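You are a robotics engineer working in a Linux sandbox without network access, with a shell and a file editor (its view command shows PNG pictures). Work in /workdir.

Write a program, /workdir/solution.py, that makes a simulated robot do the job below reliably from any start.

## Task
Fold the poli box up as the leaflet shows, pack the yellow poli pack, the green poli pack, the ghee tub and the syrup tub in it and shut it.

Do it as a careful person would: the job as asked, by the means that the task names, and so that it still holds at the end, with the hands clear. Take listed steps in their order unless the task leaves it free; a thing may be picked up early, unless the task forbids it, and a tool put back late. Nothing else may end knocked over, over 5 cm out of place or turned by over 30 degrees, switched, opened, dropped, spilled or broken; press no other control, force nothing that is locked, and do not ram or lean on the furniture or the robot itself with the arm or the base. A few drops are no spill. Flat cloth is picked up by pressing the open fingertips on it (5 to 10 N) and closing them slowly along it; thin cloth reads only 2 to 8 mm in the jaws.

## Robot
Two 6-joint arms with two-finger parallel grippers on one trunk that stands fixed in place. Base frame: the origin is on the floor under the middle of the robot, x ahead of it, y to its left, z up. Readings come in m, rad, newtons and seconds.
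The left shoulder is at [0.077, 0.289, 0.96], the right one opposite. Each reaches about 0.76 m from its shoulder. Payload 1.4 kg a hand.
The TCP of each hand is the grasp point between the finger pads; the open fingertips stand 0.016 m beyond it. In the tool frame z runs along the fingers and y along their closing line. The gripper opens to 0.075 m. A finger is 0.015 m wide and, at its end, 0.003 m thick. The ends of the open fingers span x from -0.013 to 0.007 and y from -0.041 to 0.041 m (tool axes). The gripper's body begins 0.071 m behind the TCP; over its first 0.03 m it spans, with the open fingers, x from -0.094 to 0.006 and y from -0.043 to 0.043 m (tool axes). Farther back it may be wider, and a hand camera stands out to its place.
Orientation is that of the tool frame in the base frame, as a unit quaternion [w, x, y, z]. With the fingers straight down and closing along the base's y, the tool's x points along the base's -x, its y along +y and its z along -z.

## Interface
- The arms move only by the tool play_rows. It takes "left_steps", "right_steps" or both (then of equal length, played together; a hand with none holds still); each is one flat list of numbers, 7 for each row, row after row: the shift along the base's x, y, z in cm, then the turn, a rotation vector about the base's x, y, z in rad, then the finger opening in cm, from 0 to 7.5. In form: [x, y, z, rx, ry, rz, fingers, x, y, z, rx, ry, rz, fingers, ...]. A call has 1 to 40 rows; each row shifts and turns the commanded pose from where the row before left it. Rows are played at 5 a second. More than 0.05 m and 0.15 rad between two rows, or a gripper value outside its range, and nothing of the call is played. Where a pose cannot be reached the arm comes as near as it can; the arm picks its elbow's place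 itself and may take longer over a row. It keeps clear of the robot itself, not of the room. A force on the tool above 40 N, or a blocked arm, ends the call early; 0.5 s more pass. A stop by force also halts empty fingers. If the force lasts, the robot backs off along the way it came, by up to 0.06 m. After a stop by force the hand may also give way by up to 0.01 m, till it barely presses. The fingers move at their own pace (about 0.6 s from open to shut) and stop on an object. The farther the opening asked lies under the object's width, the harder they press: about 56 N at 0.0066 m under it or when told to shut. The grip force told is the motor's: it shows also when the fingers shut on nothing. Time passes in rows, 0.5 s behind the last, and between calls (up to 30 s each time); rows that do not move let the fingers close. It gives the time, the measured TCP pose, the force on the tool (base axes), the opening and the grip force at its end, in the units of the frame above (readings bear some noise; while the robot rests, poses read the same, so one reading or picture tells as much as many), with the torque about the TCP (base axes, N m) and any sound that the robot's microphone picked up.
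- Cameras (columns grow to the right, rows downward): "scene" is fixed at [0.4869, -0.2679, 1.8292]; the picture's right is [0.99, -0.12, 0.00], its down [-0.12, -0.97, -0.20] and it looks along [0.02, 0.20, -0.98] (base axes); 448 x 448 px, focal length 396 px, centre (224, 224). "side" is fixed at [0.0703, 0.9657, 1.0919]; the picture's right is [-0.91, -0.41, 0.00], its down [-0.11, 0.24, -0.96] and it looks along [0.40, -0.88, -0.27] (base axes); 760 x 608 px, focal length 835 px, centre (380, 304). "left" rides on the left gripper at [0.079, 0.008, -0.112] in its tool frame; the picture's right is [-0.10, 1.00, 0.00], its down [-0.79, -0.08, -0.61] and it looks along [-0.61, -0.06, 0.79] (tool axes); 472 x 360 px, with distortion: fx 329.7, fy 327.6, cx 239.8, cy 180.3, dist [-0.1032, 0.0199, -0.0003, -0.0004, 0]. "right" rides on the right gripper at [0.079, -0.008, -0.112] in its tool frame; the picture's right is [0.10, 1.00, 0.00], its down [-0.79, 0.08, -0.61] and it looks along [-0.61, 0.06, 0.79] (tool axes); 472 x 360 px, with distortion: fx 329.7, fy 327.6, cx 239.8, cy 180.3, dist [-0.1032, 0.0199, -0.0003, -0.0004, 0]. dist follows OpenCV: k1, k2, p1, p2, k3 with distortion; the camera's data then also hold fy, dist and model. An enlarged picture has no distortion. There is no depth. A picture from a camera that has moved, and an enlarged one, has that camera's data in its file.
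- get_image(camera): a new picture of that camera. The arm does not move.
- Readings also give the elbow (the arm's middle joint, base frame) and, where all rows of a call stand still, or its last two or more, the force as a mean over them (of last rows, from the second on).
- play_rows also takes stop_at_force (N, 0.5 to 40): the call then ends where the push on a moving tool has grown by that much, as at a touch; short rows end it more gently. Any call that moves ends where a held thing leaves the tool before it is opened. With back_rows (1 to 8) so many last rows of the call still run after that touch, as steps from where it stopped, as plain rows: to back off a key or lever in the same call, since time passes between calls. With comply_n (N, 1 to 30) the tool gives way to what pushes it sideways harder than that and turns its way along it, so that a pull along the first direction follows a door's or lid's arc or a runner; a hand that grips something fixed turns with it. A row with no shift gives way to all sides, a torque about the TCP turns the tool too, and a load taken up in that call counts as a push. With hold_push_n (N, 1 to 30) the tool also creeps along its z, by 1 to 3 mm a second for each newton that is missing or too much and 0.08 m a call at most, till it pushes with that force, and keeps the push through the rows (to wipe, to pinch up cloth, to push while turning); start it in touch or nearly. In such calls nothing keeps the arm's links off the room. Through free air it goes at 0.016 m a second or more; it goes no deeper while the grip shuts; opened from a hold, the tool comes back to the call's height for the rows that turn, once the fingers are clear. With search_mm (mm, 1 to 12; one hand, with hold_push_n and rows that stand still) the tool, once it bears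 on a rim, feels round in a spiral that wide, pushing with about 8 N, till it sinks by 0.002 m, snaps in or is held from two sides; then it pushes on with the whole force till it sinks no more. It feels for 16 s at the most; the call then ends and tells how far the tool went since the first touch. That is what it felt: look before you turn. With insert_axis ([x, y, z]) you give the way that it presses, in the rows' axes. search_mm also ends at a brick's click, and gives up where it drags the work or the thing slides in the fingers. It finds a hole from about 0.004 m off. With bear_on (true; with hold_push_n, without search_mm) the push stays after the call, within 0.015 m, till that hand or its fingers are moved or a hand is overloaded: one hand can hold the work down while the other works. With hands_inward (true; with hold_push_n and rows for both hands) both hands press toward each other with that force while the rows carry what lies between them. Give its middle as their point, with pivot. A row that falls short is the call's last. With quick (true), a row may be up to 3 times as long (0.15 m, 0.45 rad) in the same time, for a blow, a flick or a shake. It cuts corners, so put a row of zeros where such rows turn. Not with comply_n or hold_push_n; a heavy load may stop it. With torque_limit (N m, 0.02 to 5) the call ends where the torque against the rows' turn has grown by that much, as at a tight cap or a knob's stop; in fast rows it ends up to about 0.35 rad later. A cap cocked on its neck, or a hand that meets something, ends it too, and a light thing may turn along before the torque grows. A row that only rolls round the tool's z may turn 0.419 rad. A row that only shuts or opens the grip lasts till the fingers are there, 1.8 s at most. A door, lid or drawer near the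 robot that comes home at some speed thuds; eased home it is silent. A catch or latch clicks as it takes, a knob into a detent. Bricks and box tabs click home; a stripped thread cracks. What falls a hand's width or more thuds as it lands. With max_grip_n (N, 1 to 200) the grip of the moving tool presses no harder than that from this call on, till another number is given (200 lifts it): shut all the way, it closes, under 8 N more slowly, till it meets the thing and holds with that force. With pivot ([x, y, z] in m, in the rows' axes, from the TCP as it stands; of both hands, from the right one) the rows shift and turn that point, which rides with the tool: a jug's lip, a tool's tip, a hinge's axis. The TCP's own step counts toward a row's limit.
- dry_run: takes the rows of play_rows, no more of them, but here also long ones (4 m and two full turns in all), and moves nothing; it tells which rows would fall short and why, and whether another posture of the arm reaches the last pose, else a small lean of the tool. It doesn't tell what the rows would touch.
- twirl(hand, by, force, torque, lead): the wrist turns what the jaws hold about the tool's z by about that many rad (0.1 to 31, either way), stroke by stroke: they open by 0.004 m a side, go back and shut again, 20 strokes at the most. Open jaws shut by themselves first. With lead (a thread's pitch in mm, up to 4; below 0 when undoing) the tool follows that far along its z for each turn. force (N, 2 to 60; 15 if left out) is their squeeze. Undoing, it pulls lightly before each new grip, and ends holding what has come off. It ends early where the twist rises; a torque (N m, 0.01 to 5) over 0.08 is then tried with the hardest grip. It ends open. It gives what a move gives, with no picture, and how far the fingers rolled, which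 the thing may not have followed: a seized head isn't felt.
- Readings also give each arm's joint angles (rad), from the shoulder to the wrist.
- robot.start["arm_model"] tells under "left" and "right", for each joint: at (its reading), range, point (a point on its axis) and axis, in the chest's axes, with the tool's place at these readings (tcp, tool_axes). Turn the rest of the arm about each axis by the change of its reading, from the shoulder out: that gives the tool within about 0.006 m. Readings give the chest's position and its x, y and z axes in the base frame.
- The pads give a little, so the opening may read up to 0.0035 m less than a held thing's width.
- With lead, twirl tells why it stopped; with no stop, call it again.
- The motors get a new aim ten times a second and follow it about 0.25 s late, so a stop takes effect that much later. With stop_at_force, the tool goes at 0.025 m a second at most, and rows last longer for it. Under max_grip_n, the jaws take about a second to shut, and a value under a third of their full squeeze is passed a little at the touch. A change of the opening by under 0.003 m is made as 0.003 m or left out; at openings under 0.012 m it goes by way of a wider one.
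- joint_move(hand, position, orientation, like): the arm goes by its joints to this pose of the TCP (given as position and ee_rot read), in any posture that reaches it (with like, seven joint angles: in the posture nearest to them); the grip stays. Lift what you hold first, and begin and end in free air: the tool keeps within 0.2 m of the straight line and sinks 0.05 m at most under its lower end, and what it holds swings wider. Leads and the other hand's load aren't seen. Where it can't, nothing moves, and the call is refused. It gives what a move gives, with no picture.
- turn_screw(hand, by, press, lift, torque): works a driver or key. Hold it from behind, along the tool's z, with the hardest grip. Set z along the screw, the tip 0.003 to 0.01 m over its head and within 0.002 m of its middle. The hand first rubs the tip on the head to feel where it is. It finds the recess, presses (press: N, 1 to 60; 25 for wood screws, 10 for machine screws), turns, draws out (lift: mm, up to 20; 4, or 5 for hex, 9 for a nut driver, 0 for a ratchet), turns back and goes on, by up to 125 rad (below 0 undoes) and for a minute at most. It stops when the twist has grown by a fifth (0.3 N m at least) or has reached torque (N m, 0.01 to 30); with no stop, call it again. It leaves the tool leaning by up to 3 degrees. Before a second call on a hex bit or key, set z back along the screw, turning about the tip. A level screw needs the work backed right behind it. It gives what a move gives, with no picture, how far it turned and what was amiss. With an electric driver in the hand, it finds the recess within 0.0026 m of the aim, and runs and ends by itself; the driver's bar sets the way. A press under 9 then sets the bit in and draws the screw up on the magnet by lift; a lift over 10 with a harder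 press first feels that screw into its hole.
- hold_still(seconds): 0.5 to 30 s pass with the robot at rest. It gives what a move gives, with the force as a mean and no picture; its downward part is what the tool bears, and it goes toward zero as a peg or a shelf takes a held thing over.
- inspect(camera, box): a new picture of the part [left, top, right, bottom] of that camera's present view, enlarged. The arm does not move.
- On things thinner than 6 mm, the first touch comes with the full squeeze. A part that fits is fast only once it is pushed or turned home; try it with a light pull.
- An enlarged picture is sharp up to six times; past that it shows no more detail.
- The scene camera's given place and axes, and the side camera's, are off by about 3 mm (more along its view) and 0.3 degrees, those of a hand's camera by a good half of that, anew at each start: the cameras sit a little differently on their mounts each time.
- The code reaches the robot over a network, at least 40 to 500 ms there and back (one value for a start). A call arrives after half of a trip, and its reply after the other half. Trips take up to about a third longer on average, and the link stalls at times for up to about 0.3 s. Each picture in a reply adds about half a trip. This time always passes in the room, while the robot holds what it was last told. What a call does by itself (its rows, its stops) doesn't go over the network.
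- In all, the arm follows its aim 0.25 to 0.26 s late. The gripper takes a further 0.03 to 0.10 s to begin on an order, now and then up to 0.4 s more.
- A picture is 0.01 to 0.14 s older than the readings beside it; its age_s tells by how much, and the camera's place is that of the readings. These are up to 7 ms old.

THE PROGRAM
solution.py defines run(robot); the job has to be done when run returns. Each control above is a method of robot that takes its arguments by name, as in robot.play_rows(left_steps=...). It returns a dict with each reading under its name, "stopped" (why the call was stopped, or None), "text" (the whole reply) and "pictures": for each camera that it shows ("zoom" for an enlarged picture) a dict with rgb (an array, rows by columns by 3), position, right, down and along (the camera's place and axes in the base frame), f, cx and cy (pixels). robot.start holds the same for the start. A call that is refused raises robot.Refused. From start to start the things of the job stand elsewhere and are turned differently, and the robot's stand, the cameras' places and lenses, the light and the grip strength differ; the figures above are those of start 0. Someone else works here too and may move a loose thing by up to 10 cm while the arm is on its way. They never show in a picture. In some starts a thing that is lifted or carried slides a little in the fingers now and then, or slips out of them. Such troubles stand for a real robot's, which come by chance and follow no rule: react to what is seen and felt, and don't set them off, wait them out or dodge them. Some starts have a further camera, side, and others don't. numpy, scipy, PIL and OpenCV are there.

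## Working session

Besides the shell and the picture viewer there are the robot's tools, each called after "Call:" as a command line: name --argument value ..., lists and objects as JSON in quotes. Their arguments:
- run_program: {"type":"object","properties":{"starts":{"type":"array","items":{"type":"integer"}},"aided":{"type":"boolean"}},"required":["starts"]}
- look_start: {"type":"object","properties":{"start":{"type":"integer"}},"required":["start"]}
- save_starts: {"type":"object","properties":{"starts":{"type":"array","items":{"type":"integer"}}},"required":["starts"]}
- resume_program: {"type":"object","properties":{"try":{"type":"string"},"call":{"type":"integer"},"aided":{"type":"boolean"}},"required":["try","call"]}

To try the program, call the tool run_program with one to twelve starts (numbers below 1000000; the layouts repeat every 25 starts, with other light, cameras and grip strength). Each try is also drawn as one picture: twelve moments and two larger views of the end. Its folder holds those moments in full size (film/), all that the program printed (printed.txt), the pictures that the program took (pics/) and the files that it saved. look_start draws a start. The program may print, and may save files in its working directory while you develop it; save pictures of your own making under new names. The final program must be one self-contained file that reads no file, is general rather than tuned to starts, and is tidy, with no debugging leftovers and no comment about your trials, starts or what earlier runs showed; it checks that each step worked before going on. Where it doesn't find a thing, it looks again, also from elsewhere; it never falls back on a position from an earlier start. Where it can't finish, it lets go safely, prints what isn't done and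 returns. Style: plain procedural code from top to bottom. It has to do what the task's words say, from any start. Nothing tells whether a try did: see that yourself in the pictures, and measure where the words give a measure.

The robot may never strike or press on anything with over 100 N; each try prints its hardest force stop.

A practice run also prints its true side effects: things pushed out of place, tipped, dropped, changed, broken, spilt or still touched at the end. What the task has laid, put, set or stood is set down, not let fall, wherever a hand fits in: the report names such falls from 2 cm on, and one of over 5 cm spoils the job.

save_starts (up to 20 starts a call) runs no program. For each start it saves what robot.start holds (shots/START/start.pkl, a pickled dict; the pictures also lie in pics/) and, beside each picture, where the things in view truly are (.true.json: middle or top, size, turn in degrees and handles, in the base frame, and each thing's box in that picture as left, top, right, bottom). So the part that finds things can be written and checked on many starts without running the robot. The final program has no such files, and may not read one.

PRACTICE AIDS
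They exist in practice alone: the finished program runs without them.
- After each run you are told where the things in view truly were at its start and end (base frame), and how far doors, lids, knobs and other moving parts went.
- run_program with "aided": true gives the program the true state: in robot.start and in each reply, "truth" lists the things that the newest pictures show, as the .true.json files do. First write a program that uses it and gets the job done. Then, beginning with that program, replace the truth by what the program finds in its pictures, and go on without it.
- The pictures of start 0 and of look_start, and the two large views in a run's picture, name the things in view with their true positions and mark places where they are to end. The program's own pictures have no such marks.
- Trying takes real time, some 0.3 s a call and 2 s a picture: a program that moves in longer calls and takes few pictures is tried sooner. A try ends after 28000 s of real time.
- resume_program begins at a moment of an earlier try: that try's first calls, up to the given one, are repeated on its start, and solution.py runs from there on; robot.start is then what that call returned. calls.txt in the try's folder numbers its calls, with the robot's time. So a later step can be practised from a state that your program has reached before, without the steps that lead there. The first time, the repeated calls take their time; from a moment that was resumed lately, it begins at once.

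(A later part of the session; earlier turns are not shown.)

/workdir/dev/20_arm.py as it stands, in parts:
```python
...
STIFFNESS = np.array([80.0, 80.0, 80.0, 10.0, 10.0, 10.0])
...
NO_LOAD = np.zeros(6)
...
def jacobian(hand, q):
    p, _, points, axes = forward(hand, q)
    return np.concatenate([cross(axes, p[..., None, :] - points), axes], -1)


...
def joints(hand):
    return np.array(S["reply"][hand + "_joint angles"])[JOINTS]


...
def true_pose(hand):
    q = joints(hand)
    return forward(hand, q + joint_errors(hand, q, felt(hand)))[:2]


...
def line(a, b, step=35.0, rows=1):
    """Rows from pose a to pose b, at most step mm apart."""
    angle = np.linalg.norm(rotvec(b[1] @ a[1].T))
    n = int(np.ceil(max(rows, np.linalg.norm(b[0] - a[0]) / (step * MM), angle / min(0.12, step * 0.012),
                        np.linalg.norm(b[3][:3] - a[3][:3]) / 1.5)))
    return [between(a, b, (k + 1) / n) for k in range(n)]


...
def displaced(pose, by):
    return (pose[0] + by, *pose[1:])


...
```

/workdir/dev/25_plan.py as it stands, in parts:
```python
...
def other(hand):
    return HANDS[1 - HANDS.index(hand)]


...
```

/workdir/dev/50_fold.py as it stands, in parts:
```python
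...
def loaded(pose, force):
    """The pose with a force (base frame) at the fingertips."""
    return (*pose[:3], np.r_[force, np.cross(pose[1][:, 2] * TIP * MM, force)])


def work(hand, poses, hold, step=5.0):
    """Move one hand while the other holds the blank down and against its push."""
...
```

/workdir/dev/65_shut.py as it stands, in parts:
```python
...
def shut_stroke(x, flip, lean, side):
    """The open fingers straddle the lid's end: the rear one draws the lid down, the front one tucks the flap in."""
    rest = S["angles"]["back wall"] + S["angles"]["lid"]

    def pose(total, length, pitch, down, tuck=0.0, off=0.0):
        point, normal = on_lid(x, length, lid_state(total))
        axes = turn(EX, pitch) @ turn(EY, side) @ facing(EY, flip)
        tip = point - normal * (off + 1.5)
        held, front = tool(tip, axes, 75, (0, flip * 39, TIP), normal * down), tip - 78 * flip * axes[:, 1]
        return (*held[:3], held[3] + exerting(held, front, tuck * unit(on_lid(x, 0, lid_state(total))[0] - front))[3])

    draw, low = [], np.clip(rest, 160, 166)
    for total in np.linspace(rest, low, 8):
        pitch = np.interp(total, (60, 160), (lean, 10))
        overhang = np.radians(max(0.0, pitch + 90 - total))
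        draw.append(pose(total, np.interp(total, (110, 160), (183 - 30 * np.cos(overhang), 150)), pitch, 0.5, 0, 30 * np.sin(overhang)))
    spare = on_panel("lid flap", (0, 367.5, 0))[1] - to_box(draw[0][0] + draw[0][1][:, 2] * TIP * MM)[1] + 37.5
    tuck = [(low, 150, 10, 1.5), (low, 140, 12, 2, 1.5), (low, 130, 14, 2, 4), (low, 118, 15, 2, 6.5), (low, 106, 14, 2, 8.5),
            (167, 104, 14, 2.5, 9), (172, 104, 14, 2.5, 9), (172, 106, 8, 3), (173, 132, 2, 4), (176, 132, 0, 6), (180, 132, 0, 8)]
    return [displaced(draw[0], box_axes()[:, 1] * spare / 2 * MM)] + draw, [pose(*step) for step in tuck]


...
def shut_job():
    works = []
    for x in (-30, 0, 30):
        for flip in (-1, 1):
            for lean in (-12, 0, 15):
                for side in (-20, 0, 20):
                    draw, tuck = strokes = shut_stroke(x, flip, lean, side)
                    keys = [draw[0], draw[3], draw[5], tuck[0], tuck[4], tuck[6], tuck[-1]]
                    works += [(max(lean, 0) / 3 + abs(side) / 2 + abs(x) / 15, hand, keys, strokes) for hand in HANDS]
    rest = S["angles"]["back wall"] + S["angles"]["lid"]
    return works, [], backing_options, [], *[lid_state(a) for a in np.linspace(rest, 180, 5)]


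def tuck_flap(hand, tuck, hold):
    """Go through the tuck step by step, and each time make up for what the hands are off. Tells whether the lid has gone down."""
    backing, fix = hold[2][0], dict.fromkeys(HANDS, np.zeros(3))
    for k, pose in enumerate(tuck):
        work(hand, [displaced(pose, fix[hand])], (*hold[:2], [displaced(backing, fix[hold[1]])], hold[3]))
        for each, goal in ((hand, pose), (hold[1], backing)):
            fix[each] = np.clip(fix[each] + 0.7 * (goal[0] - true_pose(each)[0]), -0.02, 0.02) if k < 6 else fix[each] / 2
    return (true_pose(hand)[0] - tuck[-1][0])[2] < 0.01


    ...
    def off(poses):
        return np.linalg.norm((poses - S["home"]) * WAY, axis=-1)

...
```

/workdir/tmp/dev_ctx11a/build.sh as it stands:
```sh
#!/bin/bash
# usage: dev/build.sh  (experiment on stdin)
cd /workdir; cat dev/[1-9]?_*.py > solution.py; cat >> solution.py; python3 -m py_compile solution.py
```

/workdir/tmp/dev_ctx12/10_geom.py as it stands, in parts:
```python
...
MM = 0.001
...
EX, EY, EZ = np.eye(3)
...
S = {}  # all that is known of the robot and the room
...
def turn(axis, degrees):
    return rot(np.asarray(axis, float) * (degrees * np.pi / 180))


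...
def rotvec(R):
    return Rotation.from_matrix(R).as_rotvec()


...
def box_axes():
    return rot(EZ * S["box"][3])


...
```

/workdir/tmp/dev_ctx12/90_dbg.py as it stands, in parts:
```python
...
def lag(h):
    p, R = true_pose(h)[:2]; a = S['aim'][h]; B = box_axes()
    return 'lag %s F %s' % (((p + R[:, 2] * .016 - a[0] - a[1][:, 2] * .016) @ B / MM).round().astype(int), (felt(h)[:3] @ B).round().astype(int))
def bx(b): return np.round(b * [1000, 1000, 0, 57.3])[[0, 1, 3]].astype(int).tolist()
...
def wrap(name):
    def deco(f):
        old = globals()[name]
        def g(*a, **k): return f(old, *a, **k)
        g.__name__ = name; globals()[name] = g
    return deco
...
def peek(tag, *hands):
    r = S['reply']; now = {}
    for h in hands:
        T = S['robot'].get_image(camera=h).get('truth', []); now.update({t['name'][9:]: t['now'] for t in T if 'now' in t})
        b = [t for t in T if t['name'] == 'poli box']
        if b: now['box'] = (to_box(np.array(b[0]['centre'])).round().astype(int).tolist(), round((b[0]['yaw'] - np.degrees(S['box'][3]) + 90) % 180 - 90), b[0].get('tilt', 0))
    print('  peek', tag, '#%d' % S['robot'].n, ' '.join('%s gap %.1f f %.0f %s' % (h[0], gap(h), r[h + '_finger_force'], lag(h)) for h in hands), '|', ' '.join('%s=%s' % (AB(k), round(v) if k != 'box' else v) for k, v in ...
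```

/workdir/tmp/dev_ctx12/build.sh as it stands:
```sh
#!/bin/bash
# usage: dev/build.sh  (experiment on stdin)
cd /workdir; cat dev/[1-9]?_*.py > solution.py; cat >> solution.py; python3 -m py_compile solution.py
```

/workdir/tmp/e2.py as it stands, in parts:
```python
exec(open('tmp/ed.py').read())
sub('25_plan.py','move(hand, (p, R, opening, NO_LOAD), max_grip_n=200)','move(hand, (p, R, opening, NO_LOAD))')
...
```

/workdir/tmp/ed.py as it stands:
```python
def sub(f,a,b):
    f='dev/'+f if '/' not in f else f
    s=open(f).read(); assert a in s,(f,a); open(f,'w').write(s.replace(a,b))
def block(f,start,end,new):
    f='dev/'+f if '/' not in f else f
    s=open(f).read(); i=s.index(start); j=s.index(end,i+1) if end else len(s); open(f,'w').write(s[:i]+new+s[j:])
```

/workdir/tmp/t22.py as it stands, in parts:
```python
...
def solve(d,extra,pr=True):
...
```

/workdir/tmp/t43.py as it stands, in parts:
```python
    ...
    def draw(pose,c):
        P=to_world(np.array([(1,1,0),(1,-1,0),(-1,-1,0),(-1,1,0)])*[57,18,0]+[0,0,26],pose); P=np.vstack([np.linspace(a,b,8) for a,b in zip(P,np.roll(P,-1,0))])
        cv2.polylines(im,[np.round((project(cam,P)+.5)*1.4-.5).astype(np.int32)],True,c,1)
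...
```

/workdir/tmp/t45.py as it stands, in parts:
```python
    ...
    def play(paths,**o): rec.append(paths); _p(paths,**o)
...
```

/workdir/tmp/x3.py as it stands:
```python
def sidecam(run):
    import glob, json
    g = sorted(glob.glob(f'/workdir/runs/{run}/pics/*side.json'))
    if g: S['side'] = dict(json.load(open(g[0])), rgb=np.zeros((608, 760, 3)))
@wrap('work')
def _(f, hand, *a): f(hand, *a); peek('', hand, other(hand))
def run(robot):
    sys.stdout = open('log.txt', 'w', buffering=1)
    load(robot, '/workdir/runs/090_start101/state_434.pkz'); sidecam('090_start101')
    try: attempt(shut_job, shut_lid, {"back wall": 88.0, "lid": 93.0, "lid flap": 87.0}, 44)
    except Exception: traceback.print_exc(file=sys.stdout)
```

```bash
cd /workdir; cat tmp/dev_ctx12/65_shut.py | sed -n 1,75p
```

```text
# ---------------------------------------------------------------- shutting

def shut_stroke(x, flip, lean, side):
    """The open fingers straddle the lid's end: the rear one draws the lid down, the front one tucks the flap in."""
    rest = S["angles"]["back wall"] + S["angles"]["lid"]

    def pose(total, length, pitch, off=0.0, down=0.0, tuck=0.0):
        point, normal = on_lid(x, length, lid_state(total))
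        axes = turn(EX, pitch) @ turn(EY, side) @ facing(EY, flip)
        tip = point - normal * (off + 1.5)
        held = tool(tip, axes, 75, (0, flip * 39, TIP), normal * down)
        return (*held[:3], held[3] + exerting(held, tip - 78 * flip * axes[:, 1], np.cross(EX, -normal) * -tuck)[3])

    draw = []
    for total in np.linspace(rest, 160, 8):
        pitch = np.interp(total, (rest, 160), (lean, -2))
        overhang = np.radians(max(0.0, pitch + 90 - total))
        draw.append(pose(total, np.interp(total, (110, 160), (183 - 24 * np.cos(overhang), 150)), pitch, 24 * np.sin(overhang), 0.5))
    start = (draw[0][0] + box_axes()[:, 1] * 0.035, *draw[0][1:])
    tuck = [pose(160, 129, -2, down=2), pose(160, 116, 0, down=2, tuck=7), pose(160, 104, 2, down=2, tuck=11), pose(165, 104, 7, down=2, tuck=11),
            pose(170, 104, 12, down=2, tuck=11)]
    press = [pose(171, 112, 10, down=3), pose(171, 132, 2, down=4), pose(176, 132, 0, down=6), pose(180, 132, 0, down=8)]
    return [start] + draw, tuck, press


def backing_options():
    options = []
    for x in (-30, 0, 30):
        for lean in (0, 8, 16):
            for side in (-25, 0, 25):
                for roll in (-30, 0, 30, 150, 180, 210):
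                    axes = turn(EX, -lean) @ turn(EY, side) @ turn(EZ, roll) @ DOWN
                    pose = tool((x, 103, 38), axes, 0, force=-EY * 10)
                    options += [(max(0, lean - 8) + abs(side) / 8 + (roll % 180 > 0), hand, [pose], (0, 1, 3)) for hand in HANDS]
    return options


def shut_job():
    works = []
    for x in (-30, 0, 30):
        for flip in (-1, 1):
            for lean in (0, 18, 35):
                for side in (-20, 0, 20):
                    draw, tuck, press = strokes = shut_stroke(x, flip, lean, side)
                    works += [(lean / 6 + abs(side) / 2 + abs(x) / 15, hand, [draw[0], draw[3], draw[5], *tuck[::2], press[-1]], strokes) for hand in HANDS]
    rest = S["angles"]["back wall"] + S["angles"]["lid"]
    return works, [], backing_options, [], *[lid_state(a) for a in np.linspace(rest, 180, 5)]


def shut_lid(hand, strokes, hold):
    draw, tuck, press = strokes
    backing, rest = (*hold[2][0][:3], NO_LOAD), dict(S["angles"])
    behind = (backing[0] + box_axes()[:, 1] * 0.02, *backing[1:])
    travel(hand, draw[0], 200, "box")
    move(hand, *draw[1:], step=10)
    S["angles"].update(lid_state(160))
    travel(other(hand), behind, 110)
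    S["angles"] = rest
    move(other(hand), backing, step=5)
    work(hand, tuck + press, hold)
    move(hand, (*press[-1][:3], NO_LOAD), raised(press[-1], 110), step=6)
    move(other(hand), backing, behind, step=5)


def flush_job():
    """One fingertip presses the lid down till the other one comes to rest on the front wall."""
    works = []
    for flip in (-1, 1):
        for lean in (-35, -18, 0, 18, 35):
            axes = turn(EY, lean) @ facing(EY, flip)
            poses = [tool((0, -78, z + abs(lean) / 12), axes, 28, force=-EZ * force) for z, force in ((100, 0), (52, 2), (51, 14))]
            works += [(abs(lean) / 3, hand, poses, poses) for hand in HANDS]
    return works, []
```

```bash
cd /workdir; ls runs/093*/film; ls runs/093*/pics | head -30; cat tmp/pc.py; python3 tmp/pc.py 4 093_start101 458 461 464 467 459 462 465 468
```

```text
00_1580s.png
01_1580s.png
02_1580s.png
03_1664s.png
04_1664s.png
05_1664s.png
06_1664s.png
07_1664s.png
08_1664s.png
09_1739s.png
10_1739s.png
11_1739s.png
496_zoom.json
496_zoom.png
498_zoom.json
498_zoom.png
506_zoom.json
506_zoom.png
508_zoom.json
508_zoom.png
515_right.json
515_right.png
516_left.json
516_left.png
518_right.json
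518_right.png
519_left.json
519_left.png
521_right.json
521_right.png
522_left.json
522_left.png
524_right.json
524_right.png
525_left.json
525_left.png
527_right.json
527_right.png
528_left.json
528_left.png
530_right.json
530_right.png
import sys,glob; sys.path.insert(0,'/workdir/tmp'); from mont import mont
def pic(run,n):
    calls=[int(l.split()[0]) for l in open(f'/workdir/runs/{run}/calls.txt') if 'inspect' in l or 'get_image' in l]
    fs=[f for f in sorted(glob.glob(f'/workdir/runs/{run}/pics/*.png'),key=lambda f:int(f.split('/')[-1].split('_')[0])) if '/000_' not in f]
    return fs[len(fs)-len(calls)+calls.index(n)]
if __name__=='__main__':
    fs=[];run=None
    for a in sys.argv[2:]:
        if a.endswith('.png'): fs.append(a)
        elif '_' in a: run=a
        else: fs.append(pic(run,int(a)))
    mont(fs,int(sys.argv[1]))Traceback (most recent call last):
  File "/workdir/tmp/pc.py", line 11, in <module>
    else: fs.append(pic(run,int(a)))
                    ~~~^^^^^^^^^^^^
  File "/workdir/tmp/pc.py", line 5, in pic
    return fs[len(fs)-len(calls)+calls.index(n)]
                                 ~~~~~~~~~~~^^^
ValueError: 458 is not in list
```

```bash
cd /workdir; grep -n 'get_image\|inspect' runs/093*/calls.txt | tail -90 | cut -c1-80 | head -30; ls runs/093*/pics | wc -l; ls runs/090_start101/pics | grep side
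```

```text
371:371 1382.0 s inspect
372:372 1391.8 s inspect
374:374 1399.9 s get_image
383:383 1430.2 s inspect
384:384 1432.2 s inspect
385:385 1432.6 s inspect
387:387 1441.1 s get_image
396:396 1472.0 s inspect
397:397 1474.0 s inspect
398:398 1474.5 s inspect
400:400 1486.8 s inspect
408:408 1505.6 s inspect
409:409 1508.1 s inspect
411:411 1514.5 s get_image
420:420 1544.4 s inspect
421:421 1546.3 s inspect
422:422 1546.8 s inspect
424:424 1552.8 s get_image
433:433 1580.3 s inspect
434:434 1582.0 s inspect
436:436 1593.7 s inspect
444:444 1611.6 s inspect
446:446 1620.8 s inspect
453:453 1644.5 s get_image
454:454 1644.9 s get_image
456:456 1646.7 s get_image
457:457 1647.1 s get_image
459:459 1648.9 s get_image
460:460 1649.2 s get_image
462:462 1651.3 s get_image
142
000_side.json
000_side.png
```

```bash
cd /workdir; python3 tmp/pc.py 4 093_start101 453 456 459 462 454 457 460 463 465 468 471 474 466 469 472 475
```

```text
(no output)
```

View /workdir/tmp/a.png

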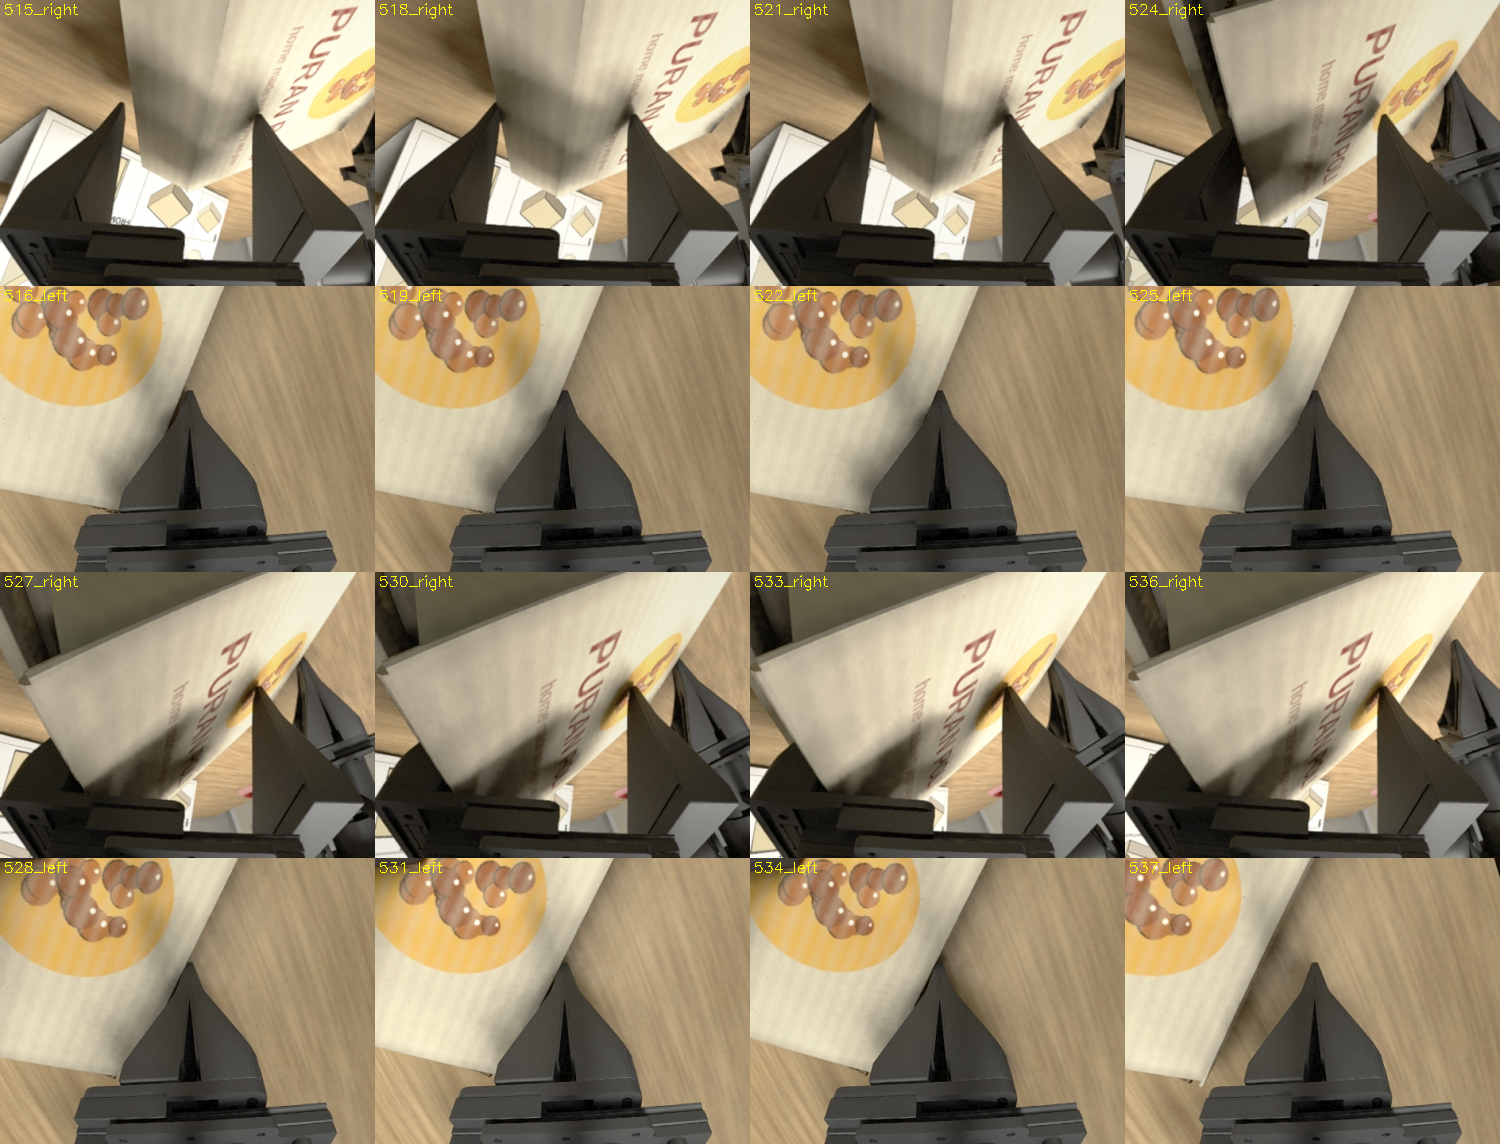

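```bash
cd /workdir
cat tmp/ed.py; grep -n "def exerting" -A4 dev/*.py; python3 - <<'E'
exec(open('tmp/ed.py').read())
f='dev/65_shut.py'
sub(f,"np.clip(rest, 160, 166)","np.clip(rest, 161, 166)")
sub(f,"(60, 160), (lean, 10))","(60, 160), (lean, 4))")
s=open(f).read()
a=s.index("    tuck = [(low, 150"); b=s.index("    return [displaced(draw[0]")
s=s[:a]+'''    tuck = [(low, 150, 4, 1), (low, 139, 4, 1, 0.5), (low, 131, 7, 1, 3), (low, 123, 9, 1.5, 5.5), (low, 114, 9, 2, 7.5),
            (low, 105, 7, 2.5, 9), (low, 102, 6.5, 2.5, 11), (166, 102, 11, 2.5, 11), (171, 103, 15, 2.5, 11),
            (172, 108, 8, 3, 3), (173, 132, 2, 4), (176, 132, 0, 6), (180, 132, 0, 8)]
'''+s[b:]
a=s.index("def tuck_flap"); b=s.index("def shut_lid")
s=s[:a]+'''def righting(hand, pose, free):
    """The added load that would bring a hand to a pose, in all ways but along one direction."""
    (p, R), J = true_pose(hand), jacobian(hand, joints(hand))
    ways = np.linalg.svd([[*free, 0, 0, 0]])[2][1:]
    give = J / STIFFNESS @ J.T + np.diag([2e-4] * 3 + [0.01] * 3)
    return ways.T @ np.linalg.solve(ways @ give @ ways.T, ways @ np.r_[pose[0] - p, rotvec(pose[1] @ R.T)])


def tuck_flap(hand, tuck, hold):
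    """Go through the tuck step by step, and each time make up for what the hand is off. Tells whether the lid has gone down."""
    more, slope = NO_LOAD, box_axes() @ turn(EX, -17) @ EY
    for k, pose in enumerate(tuck):
        work(hand, [(*pose[:3], pose[3] + more)], hold)
        more = more + 0.7 * righting(hand, pose, slope) if k < 9 else more / 2
        more /= max(1, np.linalg.norm(more[:3]) / 8)
    return (true_pose(hand)[0] - tuck[-1][0])[2] < 0.01


'''+s[b:]
s=s.replace("tuck[0], tuck[4], tuck[6], tuck[-1]]","tuck[0], tuck[6], tuck[8], tuck[-1]]")
open(f,'w').write(s)
f='dev/90_dbg.py'
sub(f,"""    return 'lag %s F %s' % (((p + R[:, 2] * .016 - a[0] - a[1][:, 2] * .016) @ B / MM).round().astype(int), (felt""","""    return 'lag %s %+.0fd F %s' % (((p + R[:, 2] * .016 - a[0] - a[1][:, 2] * .016) @ B / MM).round().astype(int), np.degrees(rotvec(R @ a[1].T) @ B[:, 0]), (felt""")
E
dev/build.sh < tmp/x3.py; cat tmp/P
```

```text
def sub(f,a,b):
    f='dev/'+f if '/' not in f else f
    s=open(f).read(); assert a in s,(f,a); open(f,'w').write(s.replace(a,b))
def block(f,start,end,new):
    f='dev/'+f if '/' not in f else f
    s=open(f).read(); i=s.index(start); j=s.index(end,i+1) if end else len(s); open(f,'w').write(s[:i]+new+s[j:])
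dev/55_fold2.py:49:def exerting(pose, point, force, moment=(0, 0, 0)):
dev/55_fold2.py-50-    """The pose with a force at a point and a moment, given in the box frame."""
dev/55_fold2.py-51-    B = box_axes()
dev/55_fold2.py-52-    return (*pose[:3], np.r_[B @ force, cross(to_world(point) - pose[0], B @ force) + B @ moment])
dev/55_fold2.py-53-
#!/bin/bash
grep -v 'hardest press\|work lag' $1 | sed 's/ [LR][FB]E=[0-9]*//g; s/ \(WT\|IW\|FW\|LS\|RS\|LLW\|RLW\)=[0-9]*//g; s/gap [0-9.]* f [0-9]* //g; s/  */ /g' | cut -c1-200
```

Call:
resume_program --try "090_start101" --call 434 --aided true

```text
start 101: the program ran to its end; ended at 1706 s after 53 calls; force stops 0; side effects: poli tray was pushed out of place; picture: runs/094_start101/film.png
truly, at the start (base frame, m): poli box middle [0.407, 0.157, 0.741], turned 7.0 degrees; poli pack middle [0.328, -0.183, 0.757], turned 98.0 degrees; poli box inside top [0.407, 0.159, 0.743], turned 7.0 degrees; poli pack middle [0.407, -0.172, 0.757], turned 98.0 degrees; ghee tub middle [0.498, -0.205, 0.759], turned 98.0 degrees; syrup tub middle [0.485, -0.116, 0.759], turned 98.0 degrees; order tray middle [0.412, -0.171, 0.746], turned 98.0 degrees; poli box left side middle [0.292, 0.143, 0.741], turned to 0.0 degrees (shut 90.0, open 0.0); poli box left front ear middle [0.308, 0.021, 0.741], turned to -0.0 degrees (shut 90.0, open 0.0); poli box left back ear middle [0.277, 0.262, 0.741], turned to 0.0 degrees (shut 90.0, open 0.0); poli box inner wall middle [0.429, -0.016, 0.741], turned to 0.0 degrees (shut 90.0, open 0.0); poli box front wall middle [0.422, 0.038, 0.741], turned to -0.0 degrees (shut 90.0, open 0.0); poli box wall top middle [0.426, 0.01, 0.741], turned to -0.0 degrees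 (shut 90.0, open 0.0); poli box back wall middle [0.392, 0.277, 0.741], turned to -0.0 degrees (shut 90.0, open 0.0); poli box right side middle [0.522, 0.172, 0.741], turned to 0.0 degrees (shut 90.0, open 0.0); poli box right front ear middle [0.537, 0.05, 0.741], turned to -0.0 degrees (shut 90.0, open 0.0)
truly, at the end (base frame, m): poli box middle [0.432, 0.103, 0.741], turned 22.0 degrees; poli pack middle [0.379, 0.091, 0.756], turned 114.0 degrees; poli box inside top [0.432, 0.105, 0.743], turned 22.0 degrees; poli pack middle [0.432, 0.114, 0.756], turned 113.0 degrees; ghee tub middle [0.462, 0.166, 0.758], turned 112.0 degrees; syrup tub middle [0.492, 0.095, 0.758], turned 112.0 degrees; poli box lid flap middle [0.417, 0.14, 0.961], turned to 36.0 degrees (shut 90.0, open 0.0)
truly, parts that move: poli box left side turns from 90 (shut) to 0 (open) degrees: 0 at the start, 0 to 89.2 on the way, 89.2 at the end; poli box left front ear turns from 90 (shut) to 0 (open) degrees: -0 at the start, -0 to 89.6 on the way, 89.6 at the end; poli box left back ear turns from 90 (shut) to 0 (open) degrees: 0 at the start, 0 to 90.2 on the way, 89.4 at the end; poli box inner wall turns from 90 (shut) to 0 (open) degrees: 0 at the start, 0 to 90 on the way, 90 at the end; poli box front wall turns from 90 (shut) to 0 (open) degrees: -0 at the start, -0 to 89.4 on the way, 89.4 at the end; poli box wall top turns from 90 (shut) to 0 (open) degrees: -0 at the start, -0 to 89.6 on the way, 89.2 at the end; poli box back wall turns from 90 (shut) to 0 (open) degrees: -0 at the start, -0 to 90.5 on the way, 87.2 at the end; poli box right side turns from 90 (shut) to 0 (open) degrees: 0 at the start, 0 to 89.4 on the way, 89.3 at the end
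```

```bash
cd /workdir; tmp/P runs/094*/log.txt | head -60
```

```text
shut_lid BW=88 L=93 LF=87
 ready [451, -16, 35] merit 46 r c12 [-30, 127, 190] t20 r15 l c12 [-30, 103, 38] t29 r81 cpu 5
 peek #444 r lag [-1 1 -4] +0d F [ 4 -1 1] l lag [ 1 -1 2] +0d F [-3 3 -1] | BW=90 LF=46 L=73 B=([1, 0, 1], 0, 0)
 peek #447 r lag [-3 -5 -6] -2d F [ 2 -1 2] l lag [ 1 -2 1] -0d F [-3 3 0] | BW=90 LF=46 L=75 B=([1, 0, 1], 0, 0)
 peek #450 r lag [ 8 17 0] +5d F [8 1 1] l lag [-1 0 1] +0d F [-3 1 0] | BW=88 LF=84 L=77 B=([6, 2, 1], 3, 0)
 peek #453 r lag [-63 -48 -9] -18d F [ 6 -2 1] l lag [ 16 -33 12] -7d F [-3 3 1] | BW=90 LF=46 L=84 B=([-14, -31, 1], -11, 0)
 peek #456 r lag [ 37 104 40] +24d F [ 4 -2 2] l lag [ -9 -21 15] -5d F [-3 2 0] | BW=82 L=62 LF=46 B=([-11, -29, 1], -9, 0)
 peek #459 r lag [-62 -62 -1] -22d F [ 3 -2 1] l lag [ 19 -60 30] -14d F [-2 4 1] | BW=90 L=84 LF=45 B=([-13, -32, 1], -9, 0)
 peek #462 r lag [ 31 107 33] +23d F [ 9 -2 2] l lag [ -3 -42 31] -11d F [-5 2 -2] | L=79 BW=86 LF=45 B=([-2, 5, 1], -13, 0)
 peek #465 r lag [-40 -36 -4] -16d F [ 7 -2 1] l lag [ 25 -73 41] -17d F [-3 5 0] | L=87 LF=32 BW=90 B=([-9, -7, 1], -12, 0)
 peek #468 r lag [ 25 104 39] +23d F [3 0 2] l lag [ -6 -43 31] -11d F [-5 2 -1] | LF=38 L=88 BW=87 B=([54, 99, 1], -10, 0)
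 peek #471 r lag [-59 -86 0] -17d F [-1 -1 2] l lag [ 4 -41 25] -10d F [-1 5 -1] | L=88 LF=32 BW=89 B=([54, 99, 1], -10, 0)
 peek #474 r lag [-40 -62 -1] -17d F [ 1 0 -1] l lag [ 5 -31 24] -8d F [-3 6 -3] | L=90 LF=26 BW=87 B=([54, 100, 1], -10, 0)
 peek #477 r lag [-35 -32 -18] -9d F [ 3 -1 1] l lag [ 5 -29 24] -7d F [-2 6 -4] | L=90 LF=26 BW=87 B=([54, 100, 1], -10, 0)
 peek #480 r lag [-36 -19 -28] -5d F [5 0 1] l lag [ 4 -28 24] -7d F [-2 6 -4] | L=90 LF=26 BW=87 B=([54, 100, 1], -10, 0)
 see box #485 q0.48 NO d[0, 0, 0] err[19, -119, 13] BW=33 L=10 LF=46(36)
 see box #486 WIDE q0.81 d[-20, 118, -13] err[-1, 0, 0] BW=55 L=57 LF=36(36)
 see box #487 q0.87 d[0, 0, 0] err[-1, 0, 0] BW=55 L=57 LF=34(36)
@487 done t=1673 real=152
```

```bash
cd /workdir; sed -i 's|give = J / STIFFNESS @ J.T +|give = J.T / STIFFNESS @ J +|' dev/65_shut.py; dev/build.sh < tmp/x3.py
```

```text
(no output)
```

Call:
resume_program --try "090_start101" --call 434 --aided true

```text
start 101: the program ran to its end; ended at 1693 s after 90 calls; force stops 0; side effects: poli tray was pushed out of place; picture: runs/095_start101/film.png
truly, at the start (base frame, m): poli box middle [0.407, 0.157, 0.741], turned 7.0 degrees; poli pack middle [0.328, -0.183, 0.757], turned 98.0 degrees; poli box inside top [0.407, 0.159, 0.743], turned 7.0 degrees; poli pack middle [0.407, -0.172, 0.757], turned 98.0 degrees; ghee tub middle [0.498, -0.205, 0.759], turned 98.0 degrees; syrup tub middle [0.485, -0.116, 0.759], turned 98.0 degrees; order tray middle [0.412, -0.171, 0.746], turned 98.0 degrees; poli box left side middle [0.292, 0.143, 0.741], turned to 0.0 degrees (shut 90.0, open 0.0); poli box left front ear middle [0.308, 0.021, 0.741], turned to -0.0 degrees (shut 90.0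, open 0.0); poli box left back ear middle [0.277, 0.262, 0.741], turned to 0.0 degrees (shut 90.0, open 0.0); poli box inner wall middle [0.429, -0.016, 0.741], turned to 0.0 degrees (shut 90.0, open 0.0); poli box front wall middle [0.422, 0.038, 0.741], turned to -0.0 degrees (shut 90.0, open 0.0); poli box wall top middle [0.426, 0.01, 0.741], turned to -0.0 degrees (shut 90.0, open 0.0); poli box back wall middle [0.392, 0.277, 0.741], turned to -0.0 degrees (shut 90.0, open 0.0); poli box right side middle [0.522, 0.172, 0.741], turned to 0.0 degrees (shut 90.0, open 0.0); poli box right front ear middle [0.537, 0.05, 0.741], turned to -0.0 degrees (shut 90.0, open 0.0)
truly, at the end (base frame, m): poli pack middle [0.402, -0.055, 0.756], turned 132.0 degrees; poli box inside top [0.448, -0.027, 0.743], turned 41.0 degrees; poli pack middle [0.444, -0.016, 0.756], turned 132.0 degrees; ghee tub middle [0.456, 0.042, 0.758], turned 131.0 degrees; syrup tub middle [0.506, -0.014, 0.758], turned 131.0 degrees
truly, parts that move: poli box left side turns from 90 (shut) to 0 (open) degrees: 0 at the start, 0 to 89.6 on the way, 89.6 at the end; poli box left front ear turns from 90 (shut) to 0 (open) degrees: -0 at the start, -0 to 89.6 on the way, 89.6 at the end; poli box left back ear turns from 90 (shut) to 0 (open) degrees: 0 at the start, 0 to 90.1 on the way, 89.6 at the end; poli box inner wall turns from 90 (shut) to 0 (open) degrees: 0 at the start, 0 to 89.7 on the way, 89.7 at the end; poli box front wall turns from 90 (shut) to 0 (open) degrees: -0 at the start, -0 to 89.4 on the way, 89.4 at the end; poli box wall top turns from 90 (shut) to 0 (open) degrees: -0 at the start, -0 to 89.6 on the way, 89.4 at the end; poli box back wall turns from 90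 (shut) to 0 (open) degrees: -0 at the start, -0 to 90.5 on the way, 87.5 at the end; poli box right side turns from 90 (shut) to 0 (open) degrees: 0 at the start, 0 to 89.6 on the way, 89.6 at the end
```

```bash
cd /workdir; tmp/P runs/095*/log.txt | head -60
```

```text
shut_lid BW=88 L=93 LF=87
 ready [451, -16, 35] merit 46 r c12 [-30, 127, 190] t20 r15 l c12 [-30, 103, 38] t29 r81 cpu 4
 peek #444 r lag [-1 1 -4] +0d F [ 4 -2 1] l lag [-1 -1 2] +0d F [-1 2 -1] | BW=90 LF=46 L=73 B=([1, 0, 1], 0, 0)
 peek #447 r lag [ 0 1 -2] -0d F [ 0 -1 1] l lag [-1 -2 2] -0d F [-2 2 -1] | BW=90 LF=46 L=73 B=([1, 0, 1], 0, 0)
 peek #450 r lag [-2 5 -1] +1d F [5 1 1] l lag [-2 -2 2] -0d F [-1 -1 -1] | BW=90 LF=69 L=72 B=([1, 0, 1], 0, 0)
 peek #453 r lag [-2 9 -3] +1d F [5 2 1] l lag [-2 -3 2] -0d F [-2 -2 0] | BW=90 LF=99 L=73 B=([1, -2, 1], 0, 0)
 peek #456 r lag [-2 8 -3] +1d F [3 4 0] l lag [-2 -4 3] -0d F [-2 -4 0] | BW=90 LF=116 L=74 B=([1, -4, 1], 0, 0)
 peek #459 r lag [-2 0 -2] -0d F [ 3 8 -1] l lag [-3 -3 2] -0d F [-3 -5 0] | BW=90 LF=115 L=74 B=([1, -4, 1], 0, 0)
 peek #462 r lag [-1 0 -1] +0d F [ 8 10 -1] l lag [-3 -2 2] -0d F [-2 -8 0] | BW=90 LF=116 L=73 B=([1, -4, 1], 0, 0)
 peek #465 r lag [-1 -1 4] -1d F [ 8 8 -2] l lag [-4 -2 2] -0d F [-5 -7 0] | BW=89 LF=116 L=78 B=([1, -4, 1], 0, 0)
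 peek #468 r lag [-1 2 2] -0d F [ 5 9 -2] l lag [-7 -1 2] +0d F [-5 -7 0] | BW=87 LF=117 L=85 B=([-1, -4, 1], 1, 0)
 peek #471 r lag [ 1 11 6] +4d F [ 2 4 -5] l lag [-13 -2 3] -0d F [-4 2 0] | BW=86 LF=116 L=82 B=([1, -1, 1], 2, 0)
 peek #474 r lag [ 1 28 6] +8d F [ 2 -1 -5] l lag [-14 5 3] +1d F [-3 4 0] | BW=90 LF=116 L=76 B=([1, -2, 1], 3, 0)
 peek #477 r lag [ 3 33 11] +10d F [ 0 0 -10] l lag [-10 3 2] +1d F [-3 4 0] | BW=89 LF=116 L=78 B=([1, -3, 1], 3, 0)
 peek #480 r lag [ 3 34 17] +11d F [ 4 0 -14] l lag [-5 1 2] +1d F [-5 5 0] | BW=86 LF=116 L=82 B=([1, -3, 1], 3, 0)
 peek #483 r lag [-3 1 -6] +0d F [2 0 1] l lag [-3 0 0] +0d F [-2 4 1] | BW=86 LF=88 L=82 B=([-1, -8, 1], 2, 0)
 peek #486 r lag [-1 4 -4] +0d F [ 1 -1 2] l lag [-1 -3 1] -0d F [-5 6 0] | BW=86 LF=88 L=82 B=([-1, -8, 1], 2, 0)
 peek #489 r lag [-2 10 0] +2d F [2 0 1] l lag [ 1 -8 2] -1d F [-3 2 1] | BW=86 LF=88 L=81 B=([0, -9, 1], 2, 0)
 peek #492 r lag [-2 3 3] -0d F [ 3 3 -2] l lag [ 0 -7 2] -1d F [-3 0 1] | BW=86 LF=88 L=82 B=([0, -9, 1], 2, 0)
 peek #495 r lag [-1 -3 4] -1d F [ 6 5 -4] l lag [ 0 -7 2] -1d F [-3 -1 1] | BW=86 LF=105 L=82 B=([0, -9, 1], 2, 0)
 peek #498 r lag [ 0 -5 -6] -1d F [ 6 8 -2] l lag [-5 -3 2] -0d F [-4 -3 0] | BW=87 LF=104 L=85 B=([-3, -2, 1], 4, 0)
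 peek #501 r lag [-1 -7 -6] -1d F [ 6 11 0] l lag [-7 1 2] +0d F [-4 -7 0] | BW=87 LF=104 L=85 B=([-3, 0, 1], 4, 0)
 peek #504 r lag [ 0 -5 -1] -1d F [ 5 10 0] l lag [-8 2 2] +0d F [-4 -9 0] | BW=87 LF=105 L=87 B=([-3, 1, 1], 4, 0)
 peek #507 r lag [0 0 0] -0d F [ 5 10 0] l lag [-14 5 3] +1d F [-5 -8 0] | BW=87 LF=105 L=91 B=([-6, 5, 2], 6, 0)
 peek #510 r lag [ 0 7 -7] +2d F [2 4 2] l lag [-15 5 2] +1d F [-6 2 0] | BW=87 LF=99 L=91 B=([-7, 8, 1], 7, 0)
 peek #513 r lag [ -5 16 -10] +3d F [ 0 -1 0] l lag [-12 3 3] +1d F [-4 5 0] | BW=87 LF=89 L=90 B=([-9, -4, 1], 6, 0)
 peek #516 r lag [-5 16 -8] +3d F [-1 -2 -3] l lag [-8 2 1] +1d F [-3 4 0] | BW=87 LF=87 L=93 B=([-10, -5, 1], 6, 0)
 peek #519 r lag [-6 16 -3] +2d F [ 6 -4 -7] l lag [-4 -1 1] +0d F [-3 5 1] | BW=88 LF=85 L=95 B=([-10, -5, 1], 6, 0)
 see box #524 q0.94 d[-3, -13, 6] err[-1, 0, 0] BW=87 L=96 LF=87
@524 done t=1693 real=114
```

```bash
cd /workdir; python3 - <<'E'
exec(open('tmp/ed.py').read())
f='dev/65_shut.py'
block(f,"    tuck = [(low, 150","    return [displaced(draw[0]",'''    tuck = [(low, 150, 4, 1), (low, 139, 4, 1, 0.5), (low, 131, 6, 1, 2), (low, 123, 7, 1.5, 3.5), (low, 114, 6, 2, 5),
            (low, 105, 4, 2.5, 7), (low, 103, 4, 2.5, 9), (166, 103, 9, 2.5, 9), (171, 104, 13, 2.5, 8), (171, 104, 11, 3, 4),
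            (172, 105, 3, 5, 3), (172, 118, 2, 4), (173, 132, 2, 4), (176, 132, 0, 6), (180, 132, 0, 8)]
''')
block(f,"def tuck_flap","def shut_lid",'''def tuck_flap(hand, tuck, backing):
    """Go through the tuck step by step, and each time make up for what the hand is off. Tells whether the lid has gone down."""
    more, slope = NO_LOAD, box_axes() @ turn(EX, -15) @ EY
    for k, pose in enumerate(tuck):
        path = line(S["aim"][hand], (*pose[:3], pose[3] + more), 5)
        play({hand: path, other(hand): line(S["aim"][other(hand)], loaded(backing, -pose[3][:3] * [1, 1, 0]), rows=len(path))})
        more = more + 0.7 * righting(hand, pose, slope) if k < len(tuck) - 3 else more / 2
        more /= max(1, np.linalg.norm(more[:3]) / 8)
    return (true_pose(hand)[0] - tuck[-1][0])[2] < 0.01


''')
sub(f,"tuck_flap(hand, tuck, hold):\n            break","tuck_flap(hand, tuck, backing):\n            break")
sub(f,"np.diag([2e-4] * 3","np.diag([4e-4] * 3")
sub('tmp/x3.py',"@wrap('work')\ndef _(f, hand, *a): f(hand, *a); peek('', hand, other(hand))","""@wrap('play')
def _(f, paths, *a, **k):
    f(paths, *a, **k)
    if len(paths) == 2: peek('', *paths)""")
E
dev/build.sh < tmp/x3.py; python3 tmp/pc.py 4 095_start101 518 479 467 094_start101 479
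```

```text
(no output)
```

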